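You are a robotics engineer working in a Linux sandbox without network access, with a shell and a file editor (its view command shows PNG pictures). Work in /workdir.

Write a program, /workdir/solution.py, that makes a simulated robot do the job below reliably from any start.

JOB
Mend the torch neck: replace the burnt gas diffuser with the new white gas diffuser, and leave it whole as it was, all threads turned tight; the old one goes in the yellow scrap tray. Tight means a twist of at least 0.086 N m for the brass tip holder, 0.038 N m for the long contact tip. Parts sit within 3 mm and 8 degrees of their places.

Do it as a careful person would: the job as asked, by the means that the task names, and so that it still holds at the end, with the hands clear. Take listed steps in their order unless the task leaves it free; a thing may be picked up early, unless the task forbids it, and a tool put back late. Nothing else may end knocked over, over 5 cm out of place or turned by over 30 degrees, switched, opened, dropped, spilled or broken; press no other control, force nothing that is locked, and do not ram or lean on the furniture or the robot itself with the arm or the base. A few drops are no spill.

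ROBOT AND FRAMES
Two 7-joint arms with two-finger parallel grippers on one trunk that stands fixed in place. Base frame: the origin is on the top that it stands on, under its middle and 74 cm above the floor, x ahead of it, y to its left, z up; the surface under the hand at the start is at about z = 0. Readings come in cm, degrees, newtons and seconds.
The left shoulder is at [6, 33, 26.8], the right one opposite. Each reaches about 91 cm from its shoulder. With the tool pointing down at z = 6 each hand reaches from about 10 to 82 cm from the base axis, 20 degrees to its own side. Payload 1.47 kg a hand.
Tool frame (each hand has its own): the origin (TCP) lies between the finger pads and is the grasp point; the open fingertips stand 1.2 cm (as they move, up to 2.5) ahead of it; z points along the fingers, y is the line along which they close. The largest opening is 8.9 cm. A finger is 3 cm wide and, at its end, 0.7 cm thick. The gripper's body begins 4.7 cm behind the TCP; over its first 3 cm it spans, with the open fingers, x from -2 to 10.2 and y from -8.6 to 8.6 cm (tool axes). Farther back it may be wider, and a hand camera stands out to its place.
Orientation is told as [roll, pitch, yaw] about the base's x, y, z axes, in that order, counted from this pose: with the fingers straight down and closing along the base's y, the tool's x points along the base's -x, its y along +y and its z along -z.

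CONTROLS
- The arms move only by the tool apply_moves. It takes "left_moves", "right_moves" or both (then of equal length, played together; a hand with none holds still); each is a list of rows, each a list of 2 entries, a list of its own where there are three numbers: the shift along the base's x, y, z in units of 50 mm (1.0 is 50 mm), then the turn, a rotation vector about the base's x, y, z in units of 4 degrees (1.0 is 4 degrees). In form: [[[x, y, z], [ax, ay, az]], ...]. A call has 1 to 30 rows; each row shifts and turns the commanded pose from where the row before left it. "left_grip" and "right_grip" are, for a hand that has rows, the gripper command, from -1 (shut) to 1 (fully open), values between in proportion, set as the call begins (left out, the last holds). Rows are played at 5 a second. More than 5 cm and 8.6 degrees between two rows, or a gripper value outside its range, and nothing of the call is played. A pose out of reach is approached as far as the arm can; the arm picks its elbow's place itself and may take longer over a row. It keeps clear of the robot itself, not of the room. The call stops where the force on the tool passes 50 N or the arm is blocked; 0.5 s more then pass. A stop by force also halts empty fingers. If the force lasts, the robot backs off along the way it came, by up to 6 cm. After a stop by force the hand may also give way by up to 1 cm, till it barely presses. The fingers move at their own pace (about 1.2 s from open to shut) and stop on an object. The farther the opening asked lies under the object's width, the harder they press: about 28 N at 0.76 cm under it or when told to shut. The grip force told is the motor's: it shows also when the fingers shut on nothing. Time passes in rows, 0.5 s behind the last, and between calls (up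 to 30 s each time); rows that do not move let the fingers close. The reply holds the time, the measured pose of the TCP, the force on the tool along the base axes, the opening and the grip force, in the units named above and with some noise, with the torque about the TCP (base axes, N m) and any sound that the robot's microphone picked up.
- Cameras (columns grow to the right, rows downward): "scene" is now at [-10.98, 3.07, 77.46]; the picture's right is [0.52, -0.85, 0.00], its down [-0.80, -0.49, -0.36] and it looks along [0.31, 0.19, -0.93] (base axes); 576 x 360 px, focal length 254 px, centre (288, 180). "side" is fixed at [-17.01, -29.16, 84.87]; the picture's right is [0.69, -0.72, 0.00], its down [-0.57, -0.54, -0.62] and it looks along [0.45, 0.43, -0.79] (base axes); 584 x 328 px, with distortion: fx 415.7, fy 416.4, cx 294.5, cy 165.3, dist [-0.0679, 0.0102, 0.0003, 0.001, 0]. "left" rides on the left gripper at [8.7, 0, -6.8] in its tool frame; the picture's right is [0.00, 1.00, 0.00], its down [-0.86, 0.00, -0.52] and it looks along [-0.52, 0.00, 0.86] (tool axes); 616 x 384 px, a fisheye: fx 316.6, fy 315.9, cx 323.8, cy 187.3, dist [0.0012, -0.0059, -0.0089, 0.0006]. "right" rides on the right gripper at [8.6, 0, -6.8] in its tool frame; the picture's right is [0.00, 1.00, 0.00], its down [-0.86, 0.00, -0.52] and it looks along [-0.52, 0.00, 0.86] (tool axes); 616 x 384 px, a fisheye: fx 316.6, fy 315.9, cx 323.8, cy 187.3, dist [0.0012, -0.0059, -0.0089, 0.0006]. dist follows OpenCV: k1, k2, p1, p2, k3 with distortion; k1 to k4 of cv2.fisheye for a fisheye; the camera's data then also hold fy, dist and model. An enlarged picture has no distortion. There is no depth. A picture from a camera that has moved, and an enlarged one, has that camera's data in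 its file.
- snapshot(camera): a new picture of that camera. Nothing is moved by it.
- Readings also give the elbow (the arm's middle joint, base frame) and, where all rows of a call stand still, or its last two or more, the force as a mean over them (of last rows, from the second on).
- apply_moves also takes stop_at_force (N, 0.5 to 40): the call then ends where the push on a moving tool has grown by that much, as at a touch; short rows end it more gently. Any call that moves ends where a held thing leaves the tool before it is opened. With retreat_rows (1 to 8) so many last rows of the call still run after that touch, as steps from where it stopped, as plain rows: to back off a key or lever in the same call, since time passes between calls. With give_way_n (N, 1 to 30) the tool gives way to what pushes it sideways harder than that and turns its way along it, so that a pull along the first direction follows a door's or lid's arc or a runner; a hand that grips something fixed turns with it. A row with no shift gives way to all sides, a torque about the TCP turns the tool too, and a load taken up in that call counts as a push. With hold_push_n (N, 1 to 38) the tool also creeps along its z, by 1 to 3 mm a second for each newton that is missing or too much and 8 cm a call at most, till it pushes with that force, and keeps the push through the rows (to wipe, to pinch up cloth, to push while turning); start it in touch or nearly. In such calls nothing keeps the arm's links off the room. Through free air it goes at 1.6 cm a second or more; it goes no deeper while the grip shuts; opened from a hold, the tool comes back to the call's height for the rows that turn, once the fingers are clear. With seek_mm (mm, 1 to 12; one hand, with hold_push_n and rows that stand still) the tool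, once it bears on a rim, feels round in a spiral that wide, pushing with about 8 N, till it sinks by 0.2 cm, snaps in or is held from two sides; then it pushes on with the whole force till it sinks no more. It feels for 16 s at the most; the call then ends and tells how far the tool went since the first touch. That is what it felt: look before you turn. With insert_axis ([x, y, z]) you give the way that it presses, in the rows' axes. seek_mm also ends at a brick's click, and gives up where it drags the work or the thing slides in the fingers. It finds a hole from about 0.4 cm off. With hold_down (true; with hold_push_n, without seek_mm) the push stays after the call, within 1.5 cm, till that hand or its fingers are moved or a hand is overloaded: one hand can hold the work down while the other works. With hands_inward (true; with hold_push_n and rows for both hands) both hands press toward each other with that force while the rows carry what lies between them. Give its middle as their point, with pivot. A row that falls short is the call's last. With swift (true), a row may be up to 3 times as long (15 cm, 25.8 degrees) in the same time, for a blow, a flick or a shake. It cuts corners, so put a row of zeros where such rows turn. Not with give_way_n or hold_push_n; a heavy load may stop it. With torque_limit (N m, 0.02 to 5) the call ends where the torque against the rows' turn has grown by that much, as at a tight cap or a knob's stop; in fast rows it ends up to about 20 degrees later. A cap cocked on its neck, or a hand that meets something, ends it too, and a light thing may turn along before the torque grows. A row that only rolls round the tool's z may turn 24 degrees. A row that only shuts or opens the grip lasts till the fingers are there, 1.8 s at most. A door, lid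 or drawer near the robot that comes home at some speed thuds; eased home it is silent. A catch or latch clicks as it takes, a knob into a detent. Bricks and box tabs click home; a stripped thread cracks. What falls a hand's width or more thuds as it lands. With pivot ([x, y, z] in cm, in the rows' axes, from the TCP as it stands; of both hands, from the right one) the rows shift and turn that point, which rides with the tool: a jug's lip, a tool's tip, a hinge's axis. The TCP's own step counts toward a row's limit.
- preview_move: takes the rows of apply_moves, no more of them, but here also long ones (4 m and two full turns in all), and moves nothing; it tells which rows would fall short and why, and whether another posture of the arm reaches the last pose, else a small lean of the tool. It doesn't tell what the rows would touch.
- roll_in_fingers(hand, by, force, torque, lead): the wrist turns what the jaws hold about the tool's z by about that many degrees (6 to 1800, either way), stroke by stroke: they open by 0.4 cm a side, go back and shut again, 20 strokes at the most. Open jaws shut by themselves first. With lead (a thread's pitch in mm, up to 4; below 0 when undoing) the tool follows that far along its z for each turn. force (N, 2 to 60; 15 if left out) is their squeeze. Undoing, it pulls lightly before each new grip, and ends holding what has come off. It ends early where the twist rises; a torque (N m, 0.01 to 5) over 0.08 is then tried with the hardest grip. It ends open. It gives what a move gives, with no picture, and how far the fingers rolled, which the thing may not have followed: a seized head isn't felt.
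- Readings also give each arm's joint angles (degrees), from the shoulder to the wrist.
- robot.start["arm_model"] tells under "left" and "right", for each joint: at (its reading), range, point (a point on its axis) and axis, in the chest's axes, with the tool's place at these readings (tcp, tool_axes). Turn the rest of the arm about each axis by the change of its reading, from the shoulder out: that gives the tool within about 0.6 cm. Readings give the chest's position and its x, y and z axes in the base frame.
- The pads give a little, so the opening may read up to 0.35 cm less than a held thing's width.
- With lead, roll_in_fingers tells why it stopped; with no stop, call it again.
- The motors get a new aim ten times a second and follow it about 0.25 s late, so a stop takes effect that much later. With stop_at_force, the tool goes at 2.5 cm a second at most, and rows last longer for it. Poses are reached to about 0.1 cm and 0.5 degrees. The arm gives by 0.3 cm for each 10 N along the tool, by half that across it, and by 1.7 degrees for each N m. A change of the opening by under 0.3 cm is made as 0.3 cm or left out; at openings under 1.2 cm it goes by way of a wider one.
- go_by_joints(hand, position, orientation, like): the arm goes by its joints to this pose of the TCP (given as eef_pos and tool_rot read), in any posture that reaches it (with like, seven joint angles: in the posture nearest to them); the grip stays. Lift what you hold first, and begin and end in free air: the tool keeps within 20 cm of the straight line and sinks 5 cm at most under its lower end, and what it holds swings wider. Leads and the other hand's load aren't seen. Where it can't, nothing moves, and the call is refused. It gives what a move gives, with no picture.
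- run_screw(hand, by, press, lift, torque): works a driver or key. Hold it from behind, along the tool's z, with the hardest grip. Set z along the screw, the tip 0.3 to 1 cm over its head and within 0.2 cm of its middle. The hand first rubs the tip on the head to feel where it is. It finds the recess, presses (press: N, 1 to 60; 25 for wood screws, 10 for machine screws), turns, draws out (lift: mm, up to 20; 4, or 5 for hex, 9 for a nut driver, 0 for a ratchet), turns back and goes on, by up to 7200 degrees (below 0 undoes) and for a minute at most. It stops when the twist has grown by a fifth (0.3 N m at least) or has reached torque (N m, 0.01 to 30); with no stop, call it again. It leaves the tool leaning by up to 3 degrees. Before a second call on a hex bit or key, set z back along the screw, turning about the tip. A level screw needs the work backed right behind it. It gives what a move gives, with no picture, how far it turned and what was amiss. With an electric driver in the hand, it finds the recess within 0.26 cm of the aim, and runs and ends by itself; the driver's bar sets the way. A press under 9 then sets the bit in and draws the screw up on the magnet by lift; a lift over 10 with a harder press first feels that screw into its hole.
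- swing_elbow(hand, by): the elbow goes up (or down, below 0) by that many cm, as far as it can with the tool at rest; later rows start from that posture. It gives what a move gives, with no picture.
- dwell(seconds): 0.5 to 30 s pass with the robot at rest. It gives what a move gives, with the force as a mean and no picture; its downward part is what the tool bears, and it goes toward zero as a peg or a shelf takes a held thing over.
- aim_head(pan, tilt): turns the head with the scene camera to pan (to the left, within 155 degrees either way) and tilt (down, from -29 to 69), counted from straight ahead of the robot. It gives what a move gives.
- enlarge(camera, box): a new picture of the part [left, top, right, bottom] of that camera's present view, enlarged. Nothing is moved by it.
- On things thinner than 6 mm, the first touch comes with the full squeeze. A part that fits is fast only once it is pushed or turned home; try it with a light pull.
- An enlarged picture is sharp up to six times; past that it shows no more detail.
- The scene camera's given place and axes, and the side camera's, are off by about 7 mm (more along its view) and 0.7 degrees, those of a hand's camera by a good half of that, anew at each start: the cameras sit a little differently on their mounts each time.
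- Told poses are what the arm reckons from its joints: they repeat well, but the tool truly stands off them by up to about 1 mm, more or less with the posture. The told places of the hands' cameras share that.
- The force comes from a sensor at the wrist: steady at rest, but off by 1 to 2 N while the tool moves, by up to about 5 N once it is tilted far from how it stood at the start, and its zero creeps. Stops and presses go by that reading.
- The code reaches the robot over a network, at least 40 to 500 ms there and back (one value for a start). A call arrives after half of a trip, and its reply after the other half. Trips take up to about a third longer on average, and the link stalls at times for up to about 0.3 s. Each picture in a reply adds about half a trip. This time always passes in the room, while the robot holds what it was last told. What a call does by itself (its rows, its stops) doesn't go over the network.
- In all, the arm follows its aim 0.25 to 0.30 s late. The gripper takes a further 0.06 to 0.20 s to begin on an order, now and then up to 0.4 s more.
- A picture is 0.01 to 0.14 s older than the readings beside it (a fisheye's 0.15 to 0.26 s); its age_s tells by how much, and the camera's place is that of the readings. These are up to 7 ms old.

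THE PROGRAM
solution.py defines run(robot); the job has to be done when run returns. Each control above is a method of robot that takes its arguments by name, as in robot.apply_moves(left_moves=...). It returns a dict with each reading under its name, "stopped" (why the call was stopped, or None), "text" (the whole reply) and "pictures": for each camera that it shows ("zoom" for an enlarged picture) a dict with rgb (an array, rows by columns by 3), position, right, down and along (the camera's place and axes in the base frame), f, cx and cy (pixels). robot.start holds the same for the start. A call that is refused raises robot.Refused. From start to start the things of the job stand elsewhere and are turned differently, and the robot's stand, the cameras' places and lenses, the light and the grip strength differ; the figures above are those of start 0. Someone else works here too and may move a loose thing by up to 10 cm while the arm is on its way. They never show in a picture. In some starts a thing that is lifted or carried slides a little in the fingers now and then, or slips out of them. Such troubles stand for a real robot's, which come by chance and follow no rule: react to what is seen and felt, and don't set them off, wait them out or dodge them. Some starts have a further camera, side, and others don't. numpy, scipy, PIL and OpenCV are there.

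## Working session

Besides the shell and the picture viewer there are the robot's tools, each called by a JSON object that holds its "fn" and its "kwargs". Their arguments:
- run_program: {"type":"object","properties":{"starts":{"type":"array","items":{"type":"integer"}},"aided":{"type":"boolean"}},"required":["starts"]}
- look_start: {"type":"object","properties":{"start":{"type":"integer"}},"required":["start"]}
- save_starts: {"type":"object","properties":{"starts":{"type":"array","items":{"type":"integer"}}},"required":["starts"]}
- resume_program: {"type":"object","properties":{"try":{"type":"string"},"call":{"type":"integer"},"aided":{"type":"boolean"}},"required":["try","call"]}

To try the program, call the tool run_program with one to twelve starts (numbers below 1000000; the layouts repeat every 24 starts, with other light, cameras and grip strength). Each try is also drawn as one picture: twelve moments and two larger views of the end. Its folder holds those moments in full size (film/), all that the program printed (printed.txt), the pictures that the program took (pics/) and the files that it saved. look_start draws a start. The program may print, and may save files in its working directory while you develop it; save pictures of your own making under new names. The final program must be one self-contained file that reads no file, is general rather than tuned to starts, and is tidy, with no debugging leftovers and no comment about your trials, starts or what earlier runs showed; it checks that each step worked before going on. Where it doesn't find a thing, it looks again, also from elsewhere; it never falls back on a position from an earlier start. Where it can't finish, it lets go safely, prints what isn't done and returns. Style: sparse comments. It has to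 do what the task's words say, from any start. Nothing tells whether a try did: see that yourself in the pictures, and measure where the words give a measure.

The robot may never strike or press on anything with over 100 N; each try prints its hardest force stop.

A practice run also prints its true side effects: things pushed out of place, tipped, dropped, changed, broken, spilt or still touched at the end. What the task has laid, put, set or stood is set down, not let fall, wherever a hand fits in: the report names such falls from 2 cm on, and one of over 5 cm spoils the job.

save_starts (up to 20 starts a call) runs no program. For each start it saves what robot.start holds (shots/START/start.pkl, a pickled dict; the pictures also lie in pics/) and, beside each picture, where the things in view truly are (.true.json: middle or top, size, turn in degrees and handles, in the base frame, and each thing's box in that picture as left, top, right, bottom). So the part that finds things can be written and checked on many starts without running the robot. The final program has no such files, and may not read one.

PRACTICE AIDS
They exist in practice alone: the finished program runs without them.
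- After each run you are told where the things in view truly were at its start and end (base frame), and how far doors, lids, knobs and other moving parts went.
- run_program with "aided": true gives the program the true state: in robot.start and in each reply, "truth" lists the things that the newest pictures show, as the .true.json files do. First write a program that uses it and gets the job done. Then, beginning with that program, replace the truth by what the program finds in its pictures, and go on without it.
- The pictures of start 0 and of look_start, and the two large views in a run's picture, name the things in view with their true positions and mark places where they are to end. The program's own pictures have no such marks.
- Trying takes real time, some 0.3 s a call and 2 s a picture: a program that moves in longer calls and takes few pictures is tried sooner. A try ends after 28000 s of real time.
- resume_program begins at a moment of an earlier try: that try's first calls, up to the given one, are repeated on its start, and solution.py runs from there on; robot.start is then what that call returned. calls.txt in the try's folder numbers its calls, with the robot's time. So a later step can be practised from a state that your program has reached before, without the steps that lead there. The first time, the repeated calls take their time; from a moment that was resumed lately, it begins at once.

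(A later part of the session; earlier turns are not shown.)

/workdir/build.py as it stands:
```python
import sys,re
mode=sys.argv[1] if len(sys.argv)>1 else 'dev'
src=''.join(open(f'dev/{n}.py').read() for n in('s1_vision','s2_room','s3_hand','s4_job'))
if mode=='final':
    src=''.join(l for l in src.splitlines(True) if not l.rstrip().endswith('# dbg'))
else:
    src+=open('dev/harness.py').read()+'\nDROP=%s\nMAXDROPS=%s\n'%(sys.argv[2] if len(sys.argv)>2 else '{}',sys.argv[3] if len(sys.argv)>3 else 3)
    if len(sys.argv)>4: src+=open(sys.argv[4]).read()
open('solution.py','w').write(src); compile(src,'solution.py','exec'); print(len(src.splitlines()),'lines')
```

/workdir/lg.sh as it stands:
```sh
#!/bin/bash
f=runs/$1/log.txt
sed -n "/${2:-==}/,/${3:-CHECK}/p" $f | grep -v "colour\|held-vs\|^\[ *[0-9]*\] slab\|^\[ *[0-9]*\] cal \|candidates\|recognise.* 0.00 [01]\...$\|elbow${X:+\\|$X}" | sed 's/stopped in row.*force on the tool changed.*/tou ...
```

```bash
cd /workdir && sed -n 421,841p dev/s4_job.py
```

```text
                    cost -= 20
                else:
                    width, fits = part.width(height + np.array([-1.4, 0, 1.4])).max(), -0.9 < height < part.length + 0.9
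            if fits:
                yield cost, np.array([0, pitch, yaw]), anchor, spare, width

    def grasps(self, part, pose, turn_up):
        """Those ways to take the part that leave the hand clear of everything else, best first."""
        reliefs = ([cv2.dilate(self.room.relief(self.places, part), disc(margin)) for margin in (0.75, 0.25)]
                   + [self.room.relief(self.places, part, brush) for brush in (0.5, 1.25)])
        options = []
        for cost, angles, anchor, spare, width in self.holds(part, pose, turn_up):
            sine = np.sin(np.radians(angles[1]))
            tip = anchor - 1.45 * sine * heading(angles[2]) + 1.5 * abs(sine) * UP
            pos = tip - rotation(angles)[:, 2] * fingertip(width)
            for grade, play in product(range(len(reliefs)), (1.4, 0.7)):
                opening = min(width + play, FULL_OPENING)
                points = np.vstack([hull(opening, width), hull(width, width)])
                fingers = points[:, 2] > -2
                rise = max(0, self.lowest(reliefs[grade], points[fingers], pos, angles) + 0.1 - pos[2],
                           self.lowest(reliefs[min(grade, 1)], points[~fingers], pos, angles) + 0.1 - pos[2])
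                if rise <= spare:
                    options.append((cost + 4 * rise + 3 * grade + (play < 1), Grasp(pos + rise * UP, angles, opening, width)))
                if rise < 0.2:
                    break
        return [grasp for _, grasp in sorted(options, key=lambda option: option[0])]

    def pick(self, part, turn_up):
        """Take the part from where it was just seen."""
        pose, tried, blocked = self.places[part], set(), 0
        for grasp in self.grasps(part, pose, turn_up):
            if tuple(grasp.angles) in tried or blocked > 2:
                continue
            tried.add(tuple(grasp.angles))
            tips = (hull(grasp.width, grasp.width) @ rotation(grasp.angles).T + grasp.pos)[:, 2].min()
            above = grasp.pos + max(3.0, part.top(pose) + 1.5 - tips) * UP
            if abs(self.hand.opening - grasp.opening) > 0.3:
                self.hand.grip(grasp.opening)
            if not self.travel(above, grasp.angles, then=[(grasp.pos, grasp.angles)]):
                continue
            note("  grasp", grasp.angles, grasp.opening, grasp.pos - part.middle(pose))  # dbg
            seen = self.confirm(part, pose, 0.5)
            pos = grasp.pos + (part.middle(seen) - part.middle(pose)) * (1, 1, 0)
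            self.hand.settle(pos * (1, 1, 0) + above[2] * UP, grasp.angles)
            if self.move([(pos, grasp.angles)], step=0.5, stop_at_force=TOUCH) or not self.hand.settle(pos, grasp.angles):
                note("  descent stopped", self.hand.pos - pos, self.hand.read("contact_force"))  # dbg
                self.shift((above[2] - self.hand.pos[2]) * UP)
                self.confirm(part, seen, 0.15)
                blocked += 1
                continue
            self.close_on(part, self.confirm(part, seen, 0.25), grasp.width)
            self.shift(2.5 * UP, step=0.6)
            return
        self.drag_clear(part)
        raise Setback(f"the fingers found no room round the {part.name}")

    def drag_clear(self, part):
        """Press the shut fingers on the part and draw it into the open."""
        pose, relief = self.places[part], self.room.relief(self.places, without=part)
        middle, options = part.middle(pose), []
        room, ends = elbow_room(relief, self.room.level(middle)), np.outer((-0.35, 0, 0.35), part.length * pose.axis)
        nominal = self.hand.yaw_at(middle, -90)
        for turn in range(0, 360, 20):
            pull = np.outer(np.linspace(0, 3.5, 6), heading(turn))
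            free = height_at(room, middle + pull[:, None] + ends).min(1)
            if free.min() < min(free[0], part.radius) - 0.3 or free[-1] < free[0] + 0.4:
                continue
            for yaw, x, y in product(nominal + np.arange(60, -240, -20), (0, 1, -1), (0, 0.5, -0.5)):
                angles = np.array([0, 0, yaw])
                pos = middle * (1, 1, 0) + rotation(angles) @ (x, y, -fingertip(0)) + part.top(pose) * UP
                if all(self.lowest(relief, hull(0.3, 0), pos + step, angles) < pos[2] - 0.1 for step in pull[::2]):
                    rolls_off = is_lying(pose) * abs(heading(yaw + 90) @ heading(turn))
                    cost = -min(free[-1], 4) + 0.5 * abs(x) + abs(y) + rolls_off + abs(yaw - nominal) / 200
                    options.append((cost, pos, angles, pull[-1]))
        self.hand.grip(0)
        for _, pos, angles, pull in sorted(options, key=lambda option: option[0])[:40]:
            if self.travel(pos + 3 * UP, angles, then=[(pos, angles), (pos + pull, angles)]):
                note("  drag", part.name, pos - middle, angles, pull)  # dbg
                self.move([(pos - 0.4 * UP, angles)], step=0.25, stop_at_force=3)
                note("  drag", self.hand.pos - pos, self.hand.read("contact_force"))  # dbg
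                self.shift(pull, step=0.25, stop_at_force=10)
                note("  drag", self.hand.pos - pos, self.hand.read("contact_force"))  # dbg
                self.places[part] = Pose(pose.foot + (self.hand.pos - pos) * (1, 1, 0) / (1 + is_lying(pose)), pose.axis)
                self.shift(3 * UP, step=0.6)
                return

    def confirm(self, part, pose, within):
        """The part's pose from a fresh look; a setback if it is no longer there."""
        view = self.look(part.bounds(pose, 0.6))
        outline = part.outline(pose, view.origin)[0]
        screens = cv2.dilate(self.room.relief(self.places, without=part), disc(0.25))
        if hidden_share(screens, outline, view.origin) + self.hand.hides(outline, view.origin).mean() > 0.6:
            note("  confirm hidden")  # dbg
            return pose
        slack = (0.15, 0.15, 0.02, 0, 0, 0 if is_standing(pose) else 3)
        seen, share = self.fit(view, part, [pose], within if within > 0.3 else 0, slack)
        note("  confirm", part.name, seen.foot - pose.foot, share, view.likeness(part, seen))  # dbg
        if share < (0.2 if is_lying(pose) else 0.33) or apart(part.middle(seen), part.middle(pose)) > within:
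            raise Setback(f"the {part.name} has been moved")
        return seen

    def close_on(self, part, pose, width):
        self.hand.grip(0)
        note("  closed", part.name, self.hand.opening, self.hand.read("contact_force"))  # dbg
        if not 0.4 < self.hand.opening < width + 0.5:
            raise Setback(f"the fingers missed the {part.name}")
        across = self.hand.rot[:, 1]
        self.take_in(part, part.at(part.middle(pose) - across * ((part.middle(pose) - self.hand.pos) @ across), pose.axis))

    def lean_in_hand(self):
        """The held part's tilt from upright while the fingers point down."""
        return np.degrees(np.arctan2(-self.in_hand.axis[0], -self.in_hand.axis[2]))

    def tool_for(self, point, angles):
        """The TCP's place at which the held part's lowest point rests on that point's level."""
        part, rot = self.held, rotation(angles)
        axis = rot @ self.in_hand.axis
        below = max(r * np.hypot(*axis[:2]) - (h - part.length / 2) * axis[2] for r, h in part.wall)
        return point + below * UP - rot @ part.middle(self.in_hand)

    def attitudes(self):
        """Pitches of the tool that would set the held part down, the most useful first."""
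        if abs(self.in_hand.axis[1]) > 0.7:
            return [0.0]
        tilts = (0, 180, 90, -90) if self.held.reversible else (0, 90, -90, 180)
        pitches = [(tilt - self.lean_in_hand() + 180) % 360 - 180 for tilt in tilts]
        return [float(np.clip(p, -33, 63)) for p in pitches if -42 < p < 70]

    def free_spots(self, nearest):
        """Places on the mat from that far off the arm's base, those with the most room round them first."""
        out = apart(GRID, self.hand.base)
        merit = np.minimum(elbow_room(self.room.relief(self.places), 0), 12) - 0.04 * apart(GRID, self.neck)
        merit[(out < nearest) | (out > 52) | (GRID[..., 0] < 20)] = -99
        for _ in range(6):
            spot = GRID[np.unravel_index(merit.argmax(), merit.shape)]
            merit[apart(GRID, spot) < 6] = -99
            yield spot

    def park(self):
        """Set the held part down on the free mat: upright if it can be, else ready to be stood up."""
        relief = cv2.dilate(self.room.relief(self.places), disc(1.5))
        for pitch in self.attitudes():
            axis = rotation([0, pitch, 0]) @ self.in_hand.axis
            lying = abs(axis[2]) < 0.6 and pitch < 40
            twists = sorted(TWISTS, key=lambda twist: abs(twist + (60 if lying or pitch > 40 else 90)))[:7]
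            for spot, twist in product(self.free_spots(38 if lying else 32), twists):
                yaw = self.hand.yaw_at(spot, twist)
                if lying:
                    if not self.can_stand_up(spot, yaw, relief):
                        continue
                    yaw = self.hand.yaw_at(spot, -180) - (self.hand.yaw_at(spot, -180) - yaw + bearing(axis)) % 360
                if self.set_down(spot, np.array([0, pitch, yaw]), relief):
                    return
        raise Failure(f"no room to set the {self.held.name} down")

    def can_stand_up(self, spot, yaw, relief):
        """Whether the hand could come in low at a part that lies there and points that way."""
        angles, pos = np.array([0, STAND_UP_PITCH, yaw]), spot + 1.2 * heading(yaw) + 2.6 * UP
        return (self.lowest(relief, hull(3, 3), pos, angles) < pos[2] + 0.6
                and any(self.hand.reaches(way + [(pos, angles)]) for way in self.routes(pos + 3 * UP, angles)[:1]))

    def set_down(self, point, angles, relief):
        part, opening = self.held, min(self.hand.opening + 1.4, FULL_OPENING)
        pos = self.tool_for(point, angles)
        rise = max(0, self.lowest(relief, hull(opening, self.hand.opening), pos, angles) + 0.1 - pos[2])
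        if rise > 1.4 or not self.travel(pos + max(rise + 2, self.sag() + 0.7) * UP, angles, then=[(pos + rise * UP, angles)]):
            return False
        self.sight_held()
        pos = self.tool_for(point, angles)
        for _ in range(2):
            self.move([(pos * (0, 0, 1) + self.hand.pos * (1, 1, 0) - 0.4 * UP, angles)], step=0.25, stop_at_force=3)
            if self.hand.pos[2] < pos[2] + rise + 0.4:
                break
        else:
            self.shift(3 * UP)
            return False
        note("  set down", part.name, self.hand.pos - pos, self.hand.read("contact_force"))  # dbg
        self.ease()
        pose = self.held_pose()
        if abs(pose.axis[2]) > 0.96:
            pose = Pose(part.middle(pose) * (1, 1, 0) + (point[2] + part.length * (pose.axis[2] < 0 and not part.reversible)) * UP,
                        UP if part.reversible else UP * np.sign(pose.axis[2]))
        self.let_go(pose)
        return True

    def ease(self):
        """Take the push off what the held part rests on."""
        self.shift(0.03 * max(0.0, self.hand.read("contact_force")[2] - 2) * UP)

    def let_go(self, pose):
        part, self.held = self.held, None
        self.places[part] = pose
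        self.hand.grip(self.hand.opening + 1.4)
        self.shift((max(part.top(pose), STUD_TOP * self.on_neck(pose)) + 5.5 - self.hand.pos[2]) * UP, step=1.5)

    # Work at the neck

    def straddle(self, part, height, width):
        """Lower the open fingers round the neck until their tips are at that height."""
        self.hand.grip(width + 1.4)
        pos, angles = self.neck + (height + fingertip(width)) * UP, self.neck_angles()
        self.hand.settle(self.neck + self.hand.pos[2] * UP, angles)
        if self.move([(pos, angles)], step=0.5, stop_at_force=TOUCH + 1) or not self.hand.settle(pos, angles):
            raise Setback(f"cannot get the fingers round the {part.name}")

    def take_off(self, part):
        pose = self.places[part]
        if part is HOLDER:
            self.unscrew()
        else:
            self.straddle(part, pose.foot[2] + part.pinch, 2 * part.radius)
            self.close_on(part, pose, 2 * part.radius)
        if self.shift((self.neck_top(part) + 1.8 - self.held_pose().foot[2]) * UP, step=0.6, stop_at_force=35):
            note("!!! stuck", self.hand.reading["stopped"])  # dbg
            self.let_go(self.held_pose())
            raise Setback(f"the {part.name} does not come off")

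    def roll(self, **arguments):
        stopped = self.hand.call("roll_in_fingers", hand="right", **arguments)
        note("  roll", stopped, self.hand.pos - self.neck, self.hand.angles, self.hand.opening, self.hand.reading["text"].split("\n")[-1])  # dbg
        return stopped

    def unscrew(self):
        for squeeze in (30, 30, 40, 60, 60, 60):
            pose = self.places[HOLDER]
            self.straddle(HOLDER, pose.foot[2] + HOLDER.pinch, 2 * HOLDER.radius)
            rest = self.hand.pos[2] - pose.foot[2]
            if "still held" in self.roll(by=-1800, force=squeeze, lead=-1.25):
                self.hand.grip(0)
                self.take_in(HOLDER, Pose(self.hand.pos + rest * self.hand.rot[:, 2], -self.hand.rot[:, 2]))
                self.check_hold()
                return
            self.stand_off()
            if not self.on_neck(self.find(HOLDER)):
                raise Setback("the tip holder fell off the neck")
        raise Failure("the tip holder does not come loose")

    def stand_off(self):
        """Open the fingers and leave the neck upward."""
        self.hand.grip(max(3.0, self.hand.opening))
        self.shift(max(0.0, 19.5 - self.hand.pos[2]) * UP, step=1.5)

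    def put_on(self, part):
        """Lower the held part over the neck until it bears, and say how high its foot is then."""
        top, goal = self.neck_top(part), part.seat + 0.4 * (part is HOLDER)
        push = 28 if part is NOZZLE else 5

        def aim(height):
            angles = self.neck_angles() - (0, self.lean_in_hand(), 0)
            return self.neck + height * UP - rotation(angles) @ self.in_hand.foot, angles

        if not self.travel(*aim(top + max(2, self.sag() + 0.7))):
            raise Failure("cannot reach the neck")
        for _ in range(3):
            self.sight_held()
            if abs(self.lean_in_hand()) > 15:
                self.park()
                raise Setback(f"the {part.name} has turned in the fingers")
            if not self.hand.is_at(*aim(top + 2), 0.5):
                self.move([aim(top + 2)], step=1.0)
            self.sight_neck()
            self.move([aim(top + 0.4)], step=1.0)
            self.hand.settle(*aim(top + 0.4))
            for _ in range(4):
                before = self.held_pose().foot[2]
                light = part is NOZZLE and before > goal + 1.8
                self.shift((goal + (1.5 if light else -0.2 - 0.03 * push) - before) * UP, step=0.3,
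                           stop_at_force=6 if light else push)
                height, force = self.held_pose().foot[2], self.hand.read("contact_force")
                note("  lowered", part.name, round(height - goal, 2), force, self.hand.reading["stopped"])  # dbg
                if height < goal + 0.12:
                    return
                if np.hypot(*force[:2]) > 1:
                    self.shift(force * (0.02, 0.02, 0))
            self.shift((top + 2 - self.held_pose().foot[2]) * UP, step=0.6)
        self.park()
        raise Setback(f"the {part.name} does not go on")

    def fit_part(self, part):
        self.put_on(part)
        self.ease()
        self.let_go(self.held_pose())
        pose = self.find(part)
        if not self.on_neck(pose) or pose.foot[2] > part.seat + 0.25:
            raise Setback(f"the {part.name} is not seated")

    def screw_on(self, part):
        self.put_on(part)
        self.ease()
        self.places[part] = self.held_pose()
        centred = np.hypot(*self.in_hand.foot[:2]) < 0.06 and abs(self.lean_in_hand()) < 1.5
        self.held = None
        for _ in range(5):
            if not centred:
                self.stand_off()
                pose = self.find(part)
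                if not self.on_neck(pose):
                    break
                self.straddle(part, pose.foot[2] + part.pinch, 2 * part.radius)
            centred = False
            if twist_reached(self.roll(by=1800, force=20, lead=1.25)) > 1.4 * HOLDER_TIGHT:
                self.stand_off()
                pose = self.find(part)
                if self.on_neck(pose) and pose.foot[2] < part.seat + 0.1:
                    return
                break
        raise Setback("the tip holder is not screwed home")

    def tighten_tip(self):
        """Twist the contact tip till the fingers slip on it, and feel how much that takes."""
        for attempt in range(10):
            self.over_neck(19.5)
            self.straddle(HOLDER, HOLDER.seat + 1.9, 1.0)
            if attempt > 1:
                self.roll(by=360, force=30, lead=1.0)
            idle = self.hand.read("wrist_torque")[2]
            self.hand.grip(0)
            self.hand.play([[[0, 0, 0], [0, 0, -3]]] * (3 + attempt % 3))
            twist = self.hand.read("wrist_torque")[2] - idle
            note("  tip twist", twist, self.hand.opening)  # dbg
            self.stand_off()
            if twist > 1.15 * TIP_TIGHT:
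                return
        raise Failure("the contact tip does not come tight")

    def scrap(self, part):
        tray, relief = self.room.tray, cv2.dilate(self.room.relief(self.places), disc(0.5))
        outward = unit((tray.centre - self.hand.base) * (1, 1, 0))
        near = np.clip(22 - apart(tray.centre, self.hand.base), 0, 2.5)
        pitches = sorted(self.attitudes(), key=abs)[:1]
        for lean in (0, 12, 25):
            for twist in TWISTS:
                point = tray.centre + near * outward + 0.4 * UP
                if self.set_down(point, np.array([0, pitches[0] + lean, self.hand.yaw_at(point, twist)]), relief):
                    if not self.in_tray(part):
                        raise Setback(f"the {part.name} is not in the tray")
                    return
        raise Failure("cannot reach into the tray")

    def in_tray(self, part):
        self.relocate(self.room.tray)
        middle = part.middle(self.find(part))
        return self.room.tray.inset(middle) > 0.5 and middle[2] < 2.2

    def put_aside(self, part):
        self.park()
        self.find(part)

    # The steps

    def take(self, part, upright):
        for _ in range(5):
            pose = self.find(part)
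            if self.on_neck(pose):
                return self.take_off(part)
            self.pick(part, turn_up=upright)
            if not upright or (abs(self.lean_in_hand()) < 8 and abs(self.in_hand.axis[1]) < 0.2):
                return
            self.park()
        raise Setback(f"the {part.name} does not stay upright")

    def handle(self, part, deliver, upright=False):
        for _ in range(8):
            try:
                self.take(part, upright)
                deliver(part)
                return
            except Setback as setback:
                print(f"Trying again: {setback}.")
                self.hand.grip(min(self.hand.opening + 1.0, 2 * part.radius + 1.4) if self.hand.opening > 0.4 else 2 * part.radius + 1.4)
                self.shift(max(3.0, 19.5 - self.hand.pos[2]) * UP, step=1.5)
        raise Failure(f"too many setbacks with the {part.name}")

    def prepare(self):
        """The left arm leans out of the way; the right one does the work."""
        left, rest = Hand(self.robot, "left"), np.array(LEFT_AT_REST["position"], float)
        left.follow([(left.pos + UP * max(0, rest[2] - left.pos[2]), left.angles),
                     (rest, np.array([0, 0, left.yaw_at(rest, left.twist)]))])
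        with suppress(self.robot.Refused):
            left.call("go_by_joints", hand="left", **LEFT_AT_REST)
        note("left", left.read("joint angles"), left.reading["time_s"])  # dbg
        self.hand.reading = left.reading
        self.survey()
        self.calibrate()

    def steps(self):
        return [("find the neck, the tray and the spares board", self.prepare),
                ("pull off the nozzle", lambda: self.handle(NOZZLE, self.put_aside)),
                ("unscrew the tip holder", lambda: self.handle(HOLDER, self.put_aside)),
                ("lift off the washer", lambda: self.handle(WASHER, self.put_aside)),
                ("put the burnt diffuser in the tray", lambda: self.handle(OLD, self.scrap)),
                ("fit the new diffuser", lambda: self.handle(NEW, self.fit_part, upright=True)),
                ("fit the washer", lambda: self.handle(WASHER, self.fit_part, upright=True)),
                ("screw the tip holder tight", lambda: self.handle(HOLDER, self.screw_on, upright=True)),
                ("turn the contact tip tight", self.tighten_tip),
                ("push on the nozzle", lambda: self.handle(NOZZLE, self.fit_part, upright=True))]

    def withdraw(self):
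        if self.held:
            try:
                self.park()
            except (Failure, Setback):
                self.held = None
        self.hand.shift(max(0.0, 30 - self.hand.pos[2]) * UP)


def run(robot):
    robot = spy(robot)  # dbg
    job = Job(robot)
    steps = job.steps()
    for number, (name, step) in enumerate(steps):
        note("==", name, job.hand.reading["time_s"])  # dbg
        try:
            step()
        except (Failure, Setback, robot.Refused) as trouble:
            print(f"Stopped: {trouble}. Not done: {'; '.join(name for name, _ in steps[number:])}.")
            break
    else:
        print("Done: the new diffuser is in the neck and the burnt one in the tray.")
    job.withdraw()
    final_report(job)  # dbg
```

```bash
cd /workdir && cat dev/harness.py dev/x2.py dev/ed.py; tail -40 solution.py | head -5
```

```text
import pickle, builtins, random, traceback
np.set_printoptions(precision=3, suppress=True, linewidth=200)
TRUTH = {}
NAMES = {"nozzle": "push-on nozzle", "tip holder": "brass tip holder", "washer": "red insulating washer",
         "burnt diffuser": "burnt gas diffuser", "new diffuser": "white gas diffuser"}
STATE = dict(pics=0, drops=0, t=0)
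def fmt(a):
    if isinstance(a, Pose): return f"{a.foot.round(2)}^{a.axis.round(2)}"
    return f"{a:.2f}" if isinstance(a, (float, np.floating)) else str(a)
def note(*a):
    line = " ".join(map(fmt, a))
    with open("log.txt", "a") as f: f.write(f"[{STATE['pics']:3d}] " + line + "\n")
    if line.startswith("!!!"): builtins.print(line[:200])
def print(*a):
    note("PRINT", *a); builtins.print(*a)
class Spy:
    def __init__(s, robot):
        s.r = robot; s.start = robot.start; s.Refused = robot.Refused; s.last = robot.start
        s.rng = random.Random(); s.armed = None; s.seen = set()
    def __getattr__(s, name):
        def call(**kw):
            if name == "apply_moves" and DROP: 
                r = s.maybe_drop(kw)
                if r: return r
            r = getattr(s.r, name)(**kw)
            if "right_eef_pos" in r: s.last = r
            for t in r.get("truth") or []: TRUTH[t["name"]] = t
            if name in ("snapshot", "enlarge"): STATE["pics"] += 1
            heard = [l for l in r.get("text", "").split("\n") if l.startswith("heard")]
            if heard: note("   ", heard)
            if name == "swing_elbow": note("   elbow", r[kw["hand"] + "_elbow"], r[kw["hand"] + "_joint angles"])
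            return r
        return call
    def maybe_drop(s, kw):
        rows, job = kw.get("right_moves"), STATE.get("job")
        if not rows or len(rows) < 6 or job is None or not job.held or "stop_at_force" in kw: return None
        if np.hypot(*np.sum([r[0] for r in rows], 0)[:2]) < 1.5 and not s.rng.random() < DROP.get("vertical", 0): return None
        if STATE["drops"] >= MAXDROPS or s.rng.random() > DROP.get(job.held.name, 0): return None
        k = s.rng.randrange(1, len(rows) - 1); STATE["drops"] += 1
        r = s.r.apply_moves(right_moves=rows[:k])
        if r["stopped"]: return r
        s.r.apply_moves(right_moves=rows[k:k + 2], right_grip=float((r["right_grip_width"] + .7) / 4.45 - 1))
        r = s.r.apply_moves(right_moves=[STILL], right_grip=-1)
        note("INJECTED DROP", job.held.name, r["right_eef_pos"], r["right_grip_width"])
        return r
def spy(robot):
    s = Spy(robot); init = Job.__init__
    def hook(self, r): init(self, r); STATE["job"] = self
    Job.__init__ = hook
    return s
def true_foot(part):
    t = TRUTH.get(NAMES[part.name])
    return t
def check_held(job):
    t = true_foot(job.held)
    if t:
        p = job.held_pose(); c = p.foot + p.axis * (0.8 if job.held is HOLDER else job.held.length / 2)
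        note("   held-vs-truth", (c - t["centre"]).round(2), "tilt", t["tilt"], round(float(job.lean_in_hand()), 1))
def check_found(part, pose):
    t = true_foot(part)
    if t:
        c = pose.foot + pose.axis * (0.8 if part is HOLDER else part.length / 2); e = c - t["centre"]
        tilt = np.degrees(np.arccos(np.clip(pose.axis[2], -1, 1)))
        note("!!! FOUND WRONG" if np.linalg.norm(e) > .35 else "   found", part.name, t["centre"], e.round(2), "tilt", t["tilt"], round(tilt))
def final_report(job):
    job.visit((24, job.neck[1] - 8)) if job.neck is not None else None
    job.look()
    if all(n in TRUTH for n in ("torch neck stand", "long contact tip", "yellow scrap tray", *NAMES.values())):
        S = np.array(TRUTH["torch neck stand"]["centre"]); out = []
        for n, z in (("push-on nozzle", 10.5), ("brass tip holder", 11.1), ("long contact tip", 12.85), ("red insulating washer", 10), ("white gas diffuser", 8.7)):
            t = TRUTH[n]; e = np.array(t["centre"]) - [S[0], S[1], z]
            if np.abs(e).max() > .11 or 2 < t["tilt"] < 178: out.append((n, e.round(1).tolist(), t["tilt"]))
        d = np.array(TRUTH["burnt gas diffuser"]["centre"]) - TRUTH["yellow scrap tray"]["centre"]
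        print("CHECK", out or "ok", d.round(1), "t", job.hand.reading["time_s"], "pics", STATE["pics"], "drops", STATE["drops"])
_look = Job.look
def look(self, points=None):
    view = _look(self, points)
    with open("looks.pkl", "ab") as f:
        pickle.dump(dict(n=STATE["pics"], pos=self.hand.pos, rot=self.hand.rot, opening=self.hand.opening, mount=self.mount, neck=self.neck,
                         truth={k: (v["centre"], v["tilt"], v["yaw"]) for k, v in TRUTH.items() if k in NAMES.values()}), f)
    return view
Job.look = look

def run(robot):
    global MAXDROPS
    robot = spy(robot); job = Job(robot); job.prepare(); res = []
    for part in (NOZZLE, HOLDER, WASHER, OLD, NEW):
        for cycle in range(2):
            note("==", part.name, cycle); t0 = job.hand.reading["time_s"]
            DROP.clear(); DROP[part.name] = 1; MAXDROPS = STATE["drops"] + 1
            def carry(part):
                if STATE["drops"] < MAXDROPS and apart(job.hand.pos, job.neck) > 8:
                    job.travel(job.neck + (job.neck_top(part) + 3 + job.in_hand.foot[2]) * UP, job.neck_angles())
                job.put_aside(part)
            try:
                job.handle(part, carry if cycle or part is NEW else lambda p: (job.put_aside(p)), upright=True)
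                res.append(f"{part.name[:4]} {job.hand.reading['time_s'] - t0:.0f}")
            except Exception as x:
                if not isinstance(x, (Failure, Setback)): note(traceback.format_exc())
                t = true_foot(part)
                res.append(f"FAIL {part.name[:4]} {x} {t and (t['centre'], t['tilt'])} pic{STATE['pics']}"); note("FAILED", x)
                job.withdraw(); job.places.pop(part, None) if 'cannot find' in str(x) else None
                if part in job.places and job.on_neck(job.places[part]): return builtins.print('; '.join(res))
                break
    builtins.print("; ".join(res))
_print = print
def print(*a): note("PRINT", *a)
class Ed:
    def __init__(s, p): s.p = '/workdir/dev/' + p; s.s = open(s.p).read()
    def sub(s, a, b, n=1):
        assert s.s.count(a) == n, (s.s.count(a), a)
        s.s = s.s.replace(a, b); s.save(); return s
    def between(s, a, b, new):
        assert s.s.count(a) == 1, (s.s.count(a), a)
        i = s.s.index(a); j = s.s.index(b, i + 1); s.s = s.s[:i] + new + s.s[j:]; s.save(); return s
    def save(s): open(s.p, 'w').write(s.s)
        pickle.dump(dict(n=STATE["pics"], pos=self.hand.pos, rot=self.hand.rot, opening=self.hand.opening, mount=self.mount, neck=self.neck,
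                         truth={k: (v["centre"], v["tilt"], v["yaw"]) for k, v in TRUTH.items() if k in NAMES.values()}), f)
    return view
Job.look = look
```

```bash
cd /workdir && python3 build.py dev "{}" 0 dev/x3.py
```

```text
1599 lines
```

{"fn": "run_program", "kwargs": {"starts": [26,31,37,44], "aided": true}}

```text
start 26: the program ran to its end; ended at 1272 s after 656 calls; force stops 0; side effects: neck nozzle on the floor; picture: runs/032_start26/film.png
truly, at the start (base frame, cm): white gas diffuser middle [25.1, 10.3, 1.9], turned -111.0 degrees; long contact tip middle [24.5, -7.0, 12.9], turned -90.0 degrees; push-on nozzle middle [24.5, -7.0, 10.5], turned -90.0 degrees; scrap tray top [23.5, -28.0, 0.4], turned -111.0 degrees; leaflet middle [49.5, -11.5, 12.8], turned -84.0 degrees; gas nozzle box middle [61.5, 25.0, 1.8], turned -90.0 degrees; contact tip box middle [53.5, 25.0, 1.4], turned -90.0 degrees; yellow scrap tray middle [23.5, -28.0, 1.4], turned -111.0 degrees; drive roller box middle [69.5, 25.0, 1.6], turned -90.0 degrees; torch neck stand middle [24.5, -7.0, 5.6], turned -90.0 degrees
truly, at the end (base frame, cm): white gas diffuser middle [41.8, -56.5, 1.0], turned -137.0 degrees; red insulating washer middle [48.7, -45.6, 0.3], turned -130.0 degrees; brass tip holder middle [36.0, -44.8, 0.8], turned -122.0 degrees; long contact tip middle [36.0, -44.8, 2.6], turned -122.0 degrees; push-on nozzle middle [-18.3, -17.8, -72.6], turned -106.0 degrees; burnt gas diffuser middle [28.9, -55.6, 1.0], turned 97.0 degrees; scrap tray top [23.5, -28.0, 0.4], turned -111.0 degrees; red tape gun middle [50.9, -80.0, 2.9], turned 0.0 degrees; yellow scrap tray middle [23.5, -28.0, 1.4], turned -111.0 degrees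; blanket weight middle [32.4, 63.5, 2.3], turned -90.0 degrees; blanket weight middle [25.1, 64.3, 2.3], turned -90.0 degrees; weight rack middle [21.5, 72.5, 0.9], turned -90.0 degrees; orange spatter blanket middle [24.5, 43.9, 2.3], its own corners [[22.6, 45.0, 0.1], [19.7, 30.6, 2.7], [24.0, 42.9, 6.7], [31.9, 59.5, 0.6]], 24% lying open
!!! FOUND WRONG nozzle [-18.3, -17.8, -72.6] [77.67 -9.92 75.06] tilt 90 85
FAIL nozz cannot find the nozzle ([-18.3, -17.8, -72.6], 90) pic38; tip  162; tip  61; wash 69; wash 72; burn 60; burn 69; new  70; new  74

start 31: the program ran to its end; ended at 1441 s after 1045 calls; force stops 0; side effects: none; picture: runs/032_start31/film.png
truly, at the start (base frame, cm): white gas diffuser middle [25.0, 17.2, 1.9], turned -55.0 degrees; long contact tip middle [24.5, -2.0, 12.9], turned -90.0 degrees; push-on nozzle middle [24.5, -2.0, 10.5], turned -90.0 degrees; scrap tray top [23.4, -24.3, 0.4], turned -88.0 degrees; leaflet middle [49.6, -0.7, 12.8], turned -89.0 degrees; yellow scrap tray middle [23.4, -24.3, 1.4], turned -88.0 degrees; torch neck stand middle [24.5, -2.0, 5.6], turned -90.0 degrees; spares board middle [25.0, 17.2, 0.9], turned -55.0 degrees
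truly, at the end (base frame, cm): white gas diffuser middle [29.5, -55.1, 1.0], turned 104.0 degrees; long contact tip middle [40.0, -34.6, 2.6], turned -76.0 degrees; push-on nozzle middle [27.4, -31.7, 3.0], turned -164.0 degrees; burnt gas diffuser middle [41.2, -47.2, 1.0], turned 130.0 degrees; scrap tray top [23.4, -24.3, 0.4], turned -87.0 degrees; red tape gun middle [50.9, -74.9, 2.9], turned 0.0 degrees; yellow scrap tray middle [23.4, -24.3, 1.4], turned -87.0 degrees; blanket weight middle [32.3, 68.5, 2.3], turned -90.0 degrees; blanket weight middle [25.1, 69.3, 2.3], turned -90.0 degrees; blanket weight middle [17.8, 68.5, 2.3], turned -90.0 degrees; weight rack middle [21.5, 77.5, 0.9], turned -90.0 degrees; orange spatter blanket middle [24.5, 48.9, 2.3], its own corners [[22.6, 50.0, 0.1], [19.7, 35.6, 2.7], [24.0, 47.9, 6.7], [31.9, 64.5, 0.6]], 24% lying open; blanket weight middle [10.6, 69.3, 2.3], turned -90.0 degrees
nozz 80; FAIL nozz cannot find the nozzle ([27.4, -31.6, 3.1], 124) pic64; tip  123; tip  122; wash 48; wash 51; burn 59; burn 57; new  260; new  107

start 37: the program ran to its end; ended at 3468 s after 2780 calls; force stops 0; side effects: none; picture: runs/032_start37/film.png
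truly, at the start (base frame, cm): white gas diffuser middle [22.1, 13.8, 1.9], turned -91.0 degrees; long contact tip middle [24.5, -2.0, 12.9], turned -90.0 degrees; push-on nozzle middle [24.5, -2.0, 10.5], turned -90.0 degrees; scrap tray top [23.3, -19.4, 0.4], turned -123.0 degrees; leaflet middle [44.4, 0.9, 12.8], turned -84.0 degrees; yellow scrap tray middle [23.3, -19.4, 1.4], turned -123.0 degrees; torch neck stand middle [24.5, -2.0, 5.6], turned -90.0 degrees; spares board middle [22.1, 13.8, 0.9], turned -91.0 degrees; contact tip box middle [53.5, 30.0, 1.4], turned -90.0 degrees
truly, at the end (base frame, cm): white gas diffuser middle [49.0, -46.1, 1.0], turned 12.0 degrees; red insulating washer middle [36.3, -43.6, 0.3], turned -164.0 degrees; brass tip holder middle [44.9, -33.7, 0.8], turned -113.0 degrees; long contact tip middle [43.4, -32.8, 0.6], turned -113.0 degrees; push-on nozzle middle [21.7, 35.9, 1.3], turned 84.0 degrees; burnt gas diffuser middle [57.8, -31.5, 1.0], turned 147.0 degrees; scrap tray top [23.2, -19.5, 0.4], turned -122.0 degrees; red tape gun middle [50.9, -74.9, 2.9], turned 0.0 degrees; blanket weight middle [32.3, 68.5, 2.3], turned -90.0 degrees; yellow scrap tray middle [23.2, -19.5, 1.4], turned -122.0 degrees; blanket weight middle [25.1, 69.3, 2.3], turned -90.0 degrees; blanket weight middle [17.8, 68.5, 2.3], turned -90.0 degrees; weight rack middle [21.5, 77.5, 0.9], turned -90.0 degrees; orange spatter blanket middle [24.5, 48.9, 2.3], its own corners [[22.6, 50.0, 0.1], [20.7, 37.6, 3.7], [24.0, 47.9, 6.7], [31.9, 64.5, 0.6]], 23% lying open; blanket weight middle [10.6, 69.3, 2.3], turned -90.0 degrees
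solution.py:415: RuntimeWarning: Mean of empty slice.
  return (height_at(relief, lines) > lines[..., 2]).any(1).mean()
  ret = ret.dtype.type(ret / rcount)
FAIL nozz too many setbacks with the nozzle ([21.7, 35.9, 1.3], 90) pic36; tip  142; FAIL tip  too many setbacks with the tip holder ([44.9, -33.7, 0.8], 97) pic267; wash 58; wash 58; burn 67; burn 59; new  206; new  53

start 44: the program ran to its end; ended at 1936 s after 1117 calls; force stops 0; side effects: none; picture: runs/032_start44/film.png
truly, at the start (base frame, cm): white gas diffuser middle [26.6, 16.5, 1.9], turned -101.0 degrees; long contact tip middle [24.5, -2.0, 12.9], turned -90.0 degrees; push-on nozzle middle [24.5, -2.0, 10.5], turned -90.0 degrees; scrap tray top [26.1, -22.8, 0.4], turned -85.0 degrees; leaflet middle [47.1, -1.8, 12.8], turned -86.0 degrees; spares board middle [26.6, 16.5, 0.9], turned -101.0 degrees; torch neck stand middle [24.5, -2.0, 5.6], turned -90.0 degrees; yellow scrap tray middle [26.1, -22.8, 1.4], turned -85.0 degrees; contact tip box middle [53.5, 30.0, 1.4], turned -90.0 degrees
truly, at the end (base frame, cm): 
!!! FOUND WRONG burnt diffuser [24.5, -2.0, 8.7] [ 5.08 -8.23 -7.75] tilt 0 0
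!!! FOUND WRONG burnt diffuser [24.5, -2.0, 8.7] [ 24.37 -45.03  -7.7 ] tilt 0 0
!!! FOUND WRONG burnt diffuser [24.5, -2.0, 8.7] [ 24.37 -45.04  -7.7 ] tilt 0 0
!!! FOUND WRONG burnt diffuser [24.5, -2.0, 8.7] [ -1.9  -18.62  -7.3 ] tilt 0 90
!!! FOUND WRONG burnt diffuser [24.5, -2.0, 8.7] [ -1.85 -18.78  -7.41] tilt 0 90
!!! FOUND WRONG burnt diffuser [24.5, -2.0, 8.7] [ -1.76 -18.89  -7.43] tilt 0 90
!!! FOUND WRONG burnt diffuser [24.5, -2.0, 8.7] [ -0.3  -21.14  -7.43] tilt 0 89
!!! FOUND WRONG burnt diffuser [24.5, -2.0, 8.7] [ 24.37 -44.93  -7.78] tilt 0 90
!!! FOUND WRONG new diffuser [26.6, 16.5, 1.9] [  2.2  -26.1   -0.94] tilt 0 0
!!! FOUND WRONG new diffuser [26.6, 16.5, 1.9] [  0.  -74.2  -0.9] tilt 0 0
!!! FOUND WRONG new diffuser [26.6, 16.5, 1.9] [  0.  -74.2  -0.9] tilt 0 0
!!! FOUND WRONG new diffuser [26.6, 16.5, 1.9] [  3.22 -35.08  -0.42] tilt 0 1
!!! FOUND WRONG new diffuser [26.6, 16.5, 1.9] [  3.13 -35.23  -0.52] tilt 0 0
!!! FOUND WRONG new diffuser [26.6, 16.5, 1.9] [  2.88 -35.38  -0.47] tilt 0 0
!!! FOUND WRONG new diffuser [26.6, 16.5, 1.9] [  2.91 -35.38  -0.56] tilt 0 0
!!! FOUND WRONG new diffuser [26.6, 16.5, 1.9] [  2.87 -35.36  -0.53] tilt 0 0
!!! FOUND WRONG new diffuser [26.6, 16.5, 1.9] [  2.79 -35.63  -0.51] tilt 0 0
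!!! FOUND WRONG new diffuser [26.6, 16.5, 1.9] [  2.71 -35.72  -0.55] tilt 0 0
!!! FOUND WRONG new diffuser [26.6, 16.5, 1.9] [  2.64 -35.73  -0.41] tilt 0 1
nozz 146; nozz 159; tip  145; tip  140; wash 143; wash 51; burn 53; burn 149; new  56; FAIL new  too many setbacks with the new diffuser ([26.6, 16.5, 1.9], 0) pic202
```

```bash
cd /workdir && W=170 ./lg.sh 032_start26 "== nozzle 0" "== tip holder 0" | head -60; echo; W=170 ./lg.sh 032_start31 "== nozzle 1" "== tip holder 0" | head -60
```

```text
[12] == nozzle 0
[13] on neck nozzle [0.018 -0.007 -0.028] [-0.003 -0. 1.] 0.92 1.00
[13] found nozzle [24.5, -7.0, 10.5] [0.03 0.11 -0.03] tilt 0 0
[13] closed nozzle 2.69 [-0.4 -1.6 0.1]
[13] ['heard: pop']
[13] TOSSED nozzle [16.866 -8.823 0.]
[13] search nozzle [15.284 -6.375 4.115]
[13] ['heard: thud']
[17] recognise nozzle [23.903 -4.441 1.] [19.99 -2.43 2.37]^[0.06 -0.91 0.41] 0.23 0.71
[18] recognise nozzle [46.439 -20.584 1.] [42.22 -22.2 1.67]^[-0.06 0.99 -0.11] 0.67 0.83
[19] recognise nozzle [57.157 -27.312 1.] [55.98 -34.15 0.12]^[-0.13 0.99 0.04] 0.54 1.00
[21] recognise nozzle [41.992 -18.237 1.21] [40.97 -13.34 3.39]^[-0.18 -0.96 0.23] 0.41 0.96
[22] recognise nozzle [40.242 -17.171 4.3] [41.52 -9.8 3.62]^[0.1 -0.99 0.08] 0.44 0.67
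[22] two views nozzle [41.52 -9.91 3.52]^[0.1 -0.99 0.11] 0.31
[23] recognise nozzle [55.468 -30.189 0.293] [59.73 -31.69 2.15]^[-0.09 0.99 0.08] 0.73 1.00
[23] !!! FOUND WRONG nozzle [-18.3, -17.8, -72.6] [77.67 -9.92 75.06] tilt 90 85
[23] PRINT Trying again: the fingers found no room round the nozzle.
[23] search nozzle [59.734 -31.691 2.148]
[30] search nozzle [59.734 -31.691 2.148]
[38] on neck nozzle None None 0 None
[38] FAILED cannot find the nozzle
[38] == tip holder 0

[25] == nozzle 1
[26] inspect nozzle [40.123 -34.794 -0.013] 0.81 1.00
[26] found nozzle [40.1, -34.8, 4.0] [0.02 0.01 -0.01] tilt 0 0
[26] grasp [0. 0. -92.994] 4.16 [0. 0. 1.922]
[27] confirm nozzle [-0.007 -0.016 -0.008] 0.84 1.00
[28] confirm nozzle [-0.009 -0.008 -0.008] 0.85 1.00
[28] closed nozzle 2.64 [0.1 0.3 0.6]
[28] no way to [26.351 -21.999 8.361] [0. 45. -103.814]
[28] TOSSED nozzle [27.002 -27.604 0.]
[28] search nozzle [25.749 -25.094 4.125]
[30] recognise nozzle [27.373 -31.648 1.] [26.84 -28.35 4.94]^[0.15 -0.87 -0.48] 0.53 0.79
[31] recognise nozzle [24.163 1.241 1.] [17.56 -5.17 4.25]^[0.02 0.97 -0.22] 0.18 0.62
[33] recognise nozzle [27.431 -31.813 3.022] [26.34 -35.12 0.42]^[0.23 0.9 0.36] 0.16 0.67
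[38] recognise nozzle [53.051 19.731 1.] [52.22 12.92 0.61]^[-0.19 0.95 0.24] 0.80 0.62
[40] recognise nozzle [26.797 -29.987 1.] [26.65 -27.9 4.35]^[0.2 -0.92 -0.34] 0.65 1.00
[41] recognise nozzle [27.442 -31.574 2.983] [26.43 -35.1 0.52]^[0.22 0.91 0.35] 0.18 0.67
[44] search nozzle [25.749 -25.094 4.125]
[46] recognise nozzle [27.373 -31.584 1.] [26.89 -28.33 4.94]^[0.14 -0.86 -0.48] 0.52 0.83
[50] recognise nozzle [27.471 -31.788 3.016] [26.24 -35.29 0.37]^[0.25 0.9 0.36] 0.16 0.62
[55] recognise nozzle [46.245 -23.569 1.] [48.32 -24.24 2.06]^[0.88 -0.34 -0.34] 0.43 0.71
[56] recognise nozzle [-5.063 -11.381 1.] [-4.12 -3.35 1.53]^[-0.05 -1. -0.02] 0.42 0.71
[57] recognise nozzle [51.825 -25.6 0.702] [56.43 -21.95 2.14]^[-1. -0.05 0.02] 0.27 1.00
[59] recognise nozzle [26.785 -29.936 1.] [26.71 -27.93 4.45]^[0.2 -0.92 -0.34] 0.68 1.00
[60] recognise nozzle [27.49 -31.606 3.089] [26.51 -34.4 0.76]^[0.25 0.87 0.43] 0.15 0.75
[64] on neck nozzle None None 0 None
[64] FAILED cannot find the nozzle
[64] == tip holder 0
```

```bash
cd /workdir && W=170 ./lg.sh 032_start37 "== nozzle 0" "== tip holder 0" | head -40; echo;  W=170 ./lg.sh 032_start37 "== tip holder 1" "== washer 0" | head -70
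```

```text
[12] == nozzle 0
[13] on neck nozzle [0.036 -0.017 -0.043] [-0.005 0.003 1.] 0.83 1.00
[13] found nozzle [24.5, -2.0, 10.5] [0.19 -0.07 -0.04] tilt 0 0
[13] closed nozzle 2.72 [0.3 0.3 1.6]
[13] ['heard: pop']
[13] TOSSED nozzle [18.348 21.518 0.]
[13] search nozzle [16.076 23.148 4.165]
[15] recognise nozzle [20.77 36.02 1.] [18.09 36.17 1.12]^[0.99 -0.14 0.04] 0.98 1.00
[16] recognise nozzle [22.051 35.623 1.286] [17.98 36.12 1.28]^[0.99 -0.12 0.] 0.79 1.00
[16] no way to [21.949 35.646 10.256] [0. 0. -13.078]
[16] no way to [21.949 35.646 8.174] [0. 0. -253.078]
[16] no way to [21.949 35.646 10.256] [0. 0. -223.078]
[16] no way to [23.669 34.038 7.758] [0. -20. -223.078]
[17] recognise nozzle [21.949 35.646 1.287] [17.96 36.05 1.11]^[0.99 -0.11 0.03] 0.77 0.96
[17] two views nozzle [17.97 36.1 1.34]^[0.99 -0.12 -0.] 0.66
[17] found nozzle [21.7, 35.7, 1.4] [0.24 -0.08 -0.07] tilt 90 90
[17] no way to [21.936 35.6 6.137] [0. 20. -96.802]
[17] no way to [21.866 35.009 6.057] [0. -15. -276.802]
[17] no way to [21.935 35.589 6.255] [0. -30. -276.802]
[17] no way to [21.934 35.58 6.31] [0. 40. -96.802]
[17] no way to [25.083 35.247 7.081] [0. 20. -6.802]
[17] no way to [24.994 35.258 7.027] [0. -15. -186.802]
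[17] no way to [24.258 35.346 7.125] [0. -30. -186.802]
[17] no way to [24.41 35.328 7.08] [0. 40. -6.802]
[17] drag nozzle [0.291 -0.957 3.825] [0. 0. -73.074] [0.608 -3.447 0.]
[17] drag [-0.01 0.004 -0.126] [0.4 -0.3 0.2]
[17] drag [0.51 -3.486 -0.086] [0.2 0.1 -0.3]
[17] PRINT Trying again: the fingers found no room round the nozzle.
[17] no way to [22.194 33.88 11.412] [0. 0. -13.609]
[17] no way to [22.194 33.88 11.412] [0. 0. 16.391]
[18] recognise nozzle [22.194 33.88 1.331] [18.07 36.59 0.57]^[0.99 -0.12 0.02] 0.79 1.00
[19] recognise nozzle [22.035 36.1 0.627] [17.97 36.2 1.19]^[0.99 -0.12 0.01] 0.86 1.00
[19] two views nozzle [17.98 36.21 1.21]^[0.99 -0.12 0.01] 0.82
[19] found nozzle [21.7, 35.8, 1.3] [0.25 -0.06 -0.07] tilt 90 90
[19] no way to [21.949 35.718 6.055] [0. 20. -96.717]
[19] no way to [21.88 35.127 5.974] [0. -15. -276.717]
[19] no way to [21.948 35.707 6.172] [0. -30. -276.717]
[19] no way to [21.947 35.698 6.228] [0. 40. -96.717]
[19] no way to [25.097 35.37 6.999] [0. 20. -6.717]
[19] no way to [25.008 35.381 6.945] [0. -15. -186.717]

[55] == tip holder 1
[55] no way to [38.104 -33.996 9.505] [0. 0. -331.759]
[55] no way to [38.104 -33.996 9.505] [0. 0. -301.759]
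[55] no way to [38.104 -33.996 9.505] [0. 0. -271.759]
[56] inspect tip holder [38.118 -33.921 0.01] 0.98 1.00
[56] found tip holder [38.0, -33.9, 0.8] [0.12 -0.02 0.01] tilt 0 0
[56] grasp [0. 0. -91.625] 2.96 [0. 0. 0.743]
[57] confirm tip holder [0.002 -0.097 0.006] 0.98 1.00
[58] confirm tip holder [-0.018 -0.02 0.008] 0.92 1.00
[58] closed tip holder 1.52 [0.6 -0.2 0.6]
[58] TOSSED tip holder [26.014 -23.13 0.]
[58] search tip holder [25.131 -22.022 3.808]
[60] recognise tip holder [24.148 -20.602 1.] [25.04 -23.19 2.26]^[-0.33 0.94 -0.] 0.39 0.75
[61] recognise tip holder [24.803 0.99 1.] [24.85 3.18 5.57]^[-0.01 -0.02 -1.] 0.47 0.71
[62] recognise tip holder [24.642 8.554 1.] [29.7 7.69 1.69]^[-0.99 0.09 -0.11] 0.41 1.00
[64] no way to [27.72 7.874 7.968] [0. 0. -267.979]
[64] no way to [27.72 7.874 7.968] [0. 0. -237.979]
[64] no way to [27.72 7.874 7.968] [0. 0. -207.979]
[64] no way to [27.72 7.874 7.968] [0. 0. -177.979]
[65] recognise tip holder [27.72 7.874 1.477] [29.12 7.32 4.59]^[-0.03 0.94 -0.34] 0.27 1.00
[67] recognise tip holder [23.781 -19.974 1.] [24.51 -21.77 1.36]^[-0.32 0.94 -0.13] 0.84 0.92
[67] no way to [26.086 -19.65 7.239] [0. -20. -173.717]
[67] no way to [25.666 -18.573 7.239] [0. -20. -143.717]
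[67] no way to [24.764 -17.85 7.239] [0. -20. -113.717]
[67] no way to [23.622 -17.675 7.239] [0. -20. -83.717]
[67] no way to [25.91 -20.793 7.239] [0. -20. -203.717]
[67] no way to [22.545 -18.094 7.239] [0. -20. -53.717]
[68] recognise tip holder [23.866 -19.894 1.104] [24.69 -22.24 2.35]^[-0.35 0.91 -0.22] 0.72 0.92
[69] recognise tip holder [23.991 -20.421 1.913] [24.42 -21.71 1.33]^[-0.32 0.94 -0.11] 0.95 1.00
[69] two views tip holder [24.43 -21.74 1.31]^[-0.32 0.94 -0.12] 0.61
[69] found tip holder [24.1, -21.0, 1.2] [0.08 0.01 0.02] tilt 97 97
[69] grasp [0. 0. -71.28] 2.96 [0.382 -1.129 1.964]
[70] confirm tip holder [-0.001 -0.002 -0.004] 0.95 1.00
[71] confirm tip holder [0.017 -0.035 0.003] 0.90 1.00
[71] closed tip holder 1.52 [0.5 0. 0.5]
[71] no way to [44.719 -32.028 5.458] [0. 6.791 -300.469]
[71] no way to [44.012 -31.832 5.181] [0. 6.791 -270.469]
[71] no way to [45.234 -32.551 5.181] [0. 6.791 -330.469]
[72] held tip holder [0.03 -0.012 0.003] [0.993 -0.002 0.12] 0.32 | [0.114 -0.099 0.063] [0.995 -0.002 0.1] 0.97
[72] set down tip holder [0.094 -0.24 0.083] [0.5 0.4 1.2]
[72] no way to [43.984 -33.493 7.205] [0. 0. -330.729]
[72] no way to [43.984 -33.493 7.205] [0. 0. -300.729]
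[72] no way to [43.984 -33.493 7.205] [0. 0. -270.729]
[73] recognise tip holder [43.984 -33.493 0.895] [42.92 -31.87 0.88]^[0.5 -0.86 -0.12] 0.95 1.00
[73] no way to [43.93 -33.584 7.152] [0. 0. -300.868]
[73] no way to [43.93 -33.584 7.152] [0. 0. -270.868]
[74] recognise tip holder [43.93 -33.584 0.644] [42.92 -31.87 0.88]^[0.5 -0.86 -0.12] 0.96 1.00
[74] two views tip holder [42.92 -31.87 0.88]^[0.5 -0.86 -0.12] 0.95
[74] found tip holder [43.2, -32.5, 0.8] [0.12 -0.05 -0.01] tilt 97 97
[74] no way to [44.795 -35.059 5.668] [0. 60. -59.57]
[74] grasp [0. 0. -59.57] 2.96 [-0.603 1.027 1.999]
[75] confirm tip holder [-0.014 -0.064 -0.] 0.97 1.00
[76] confirm tip holder [0.079 -0.046 0.004] 0.94 0.88
[76] closed tip holder 1.48 [0.7 0.3 0.5]
[77] held tip holder [-0.011 -0.037 -0.012] [-0.993 -0. 0.115] 0.43 | [0.326 -0.04 -0.022] [-0.995 -0. 0.102] 0.97
[77] set down tip holder [0.306 -0.218 0.107] [0. 0.6 1.3]
[77] no way to [44.312 -33.465 7.231] [0. 0. -330.681]
[77] no way to [44.312 -33.465 7.231] [0. 0. -300.681]
[77] no way to [44.312 -33.465 7.231] [0. 0. -270.681]
[78] recognise tip holder [44.312 -33.465 0.918] [46.02 -34.33 0.9]^[-0.87 0.49 -0.12] 1.00 1.00
[78] no way to [44.291 -33.361 7.174] [0. 0. -300.525]
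[78] no way to [44.291 -33.361 7.174] [0. 0. -270.525]
[79] recognise tip holder [44.291 -33.361 0.659] [46.03 -34.34 0.92]^[-0.87 0.49 -0.12] 1.00 1.00
[79] two views tip holder [46.03 -34.34 0.92]^[-0.87 0.49 -0.12] 1.00
[79] found tip holder [45.3, -33.9, 0.8] [0.04 -0.06 0.02] tilt 97 97
[79] no way to [42.808 -32.532 5.708] [0. 60. -209.355]
[79] grasp [0. 0. -29.355] 2.96 [1.038 -0.584 1.965]
[80] confirm tip holder [0.047 -0.054 0.005] 0.94 1.00
[81] confirm tip holder [-0.006 0.042 0.003] 0.95 1.00
[81] closed tip holder 1.52 [0.8 0.4 1.]
```

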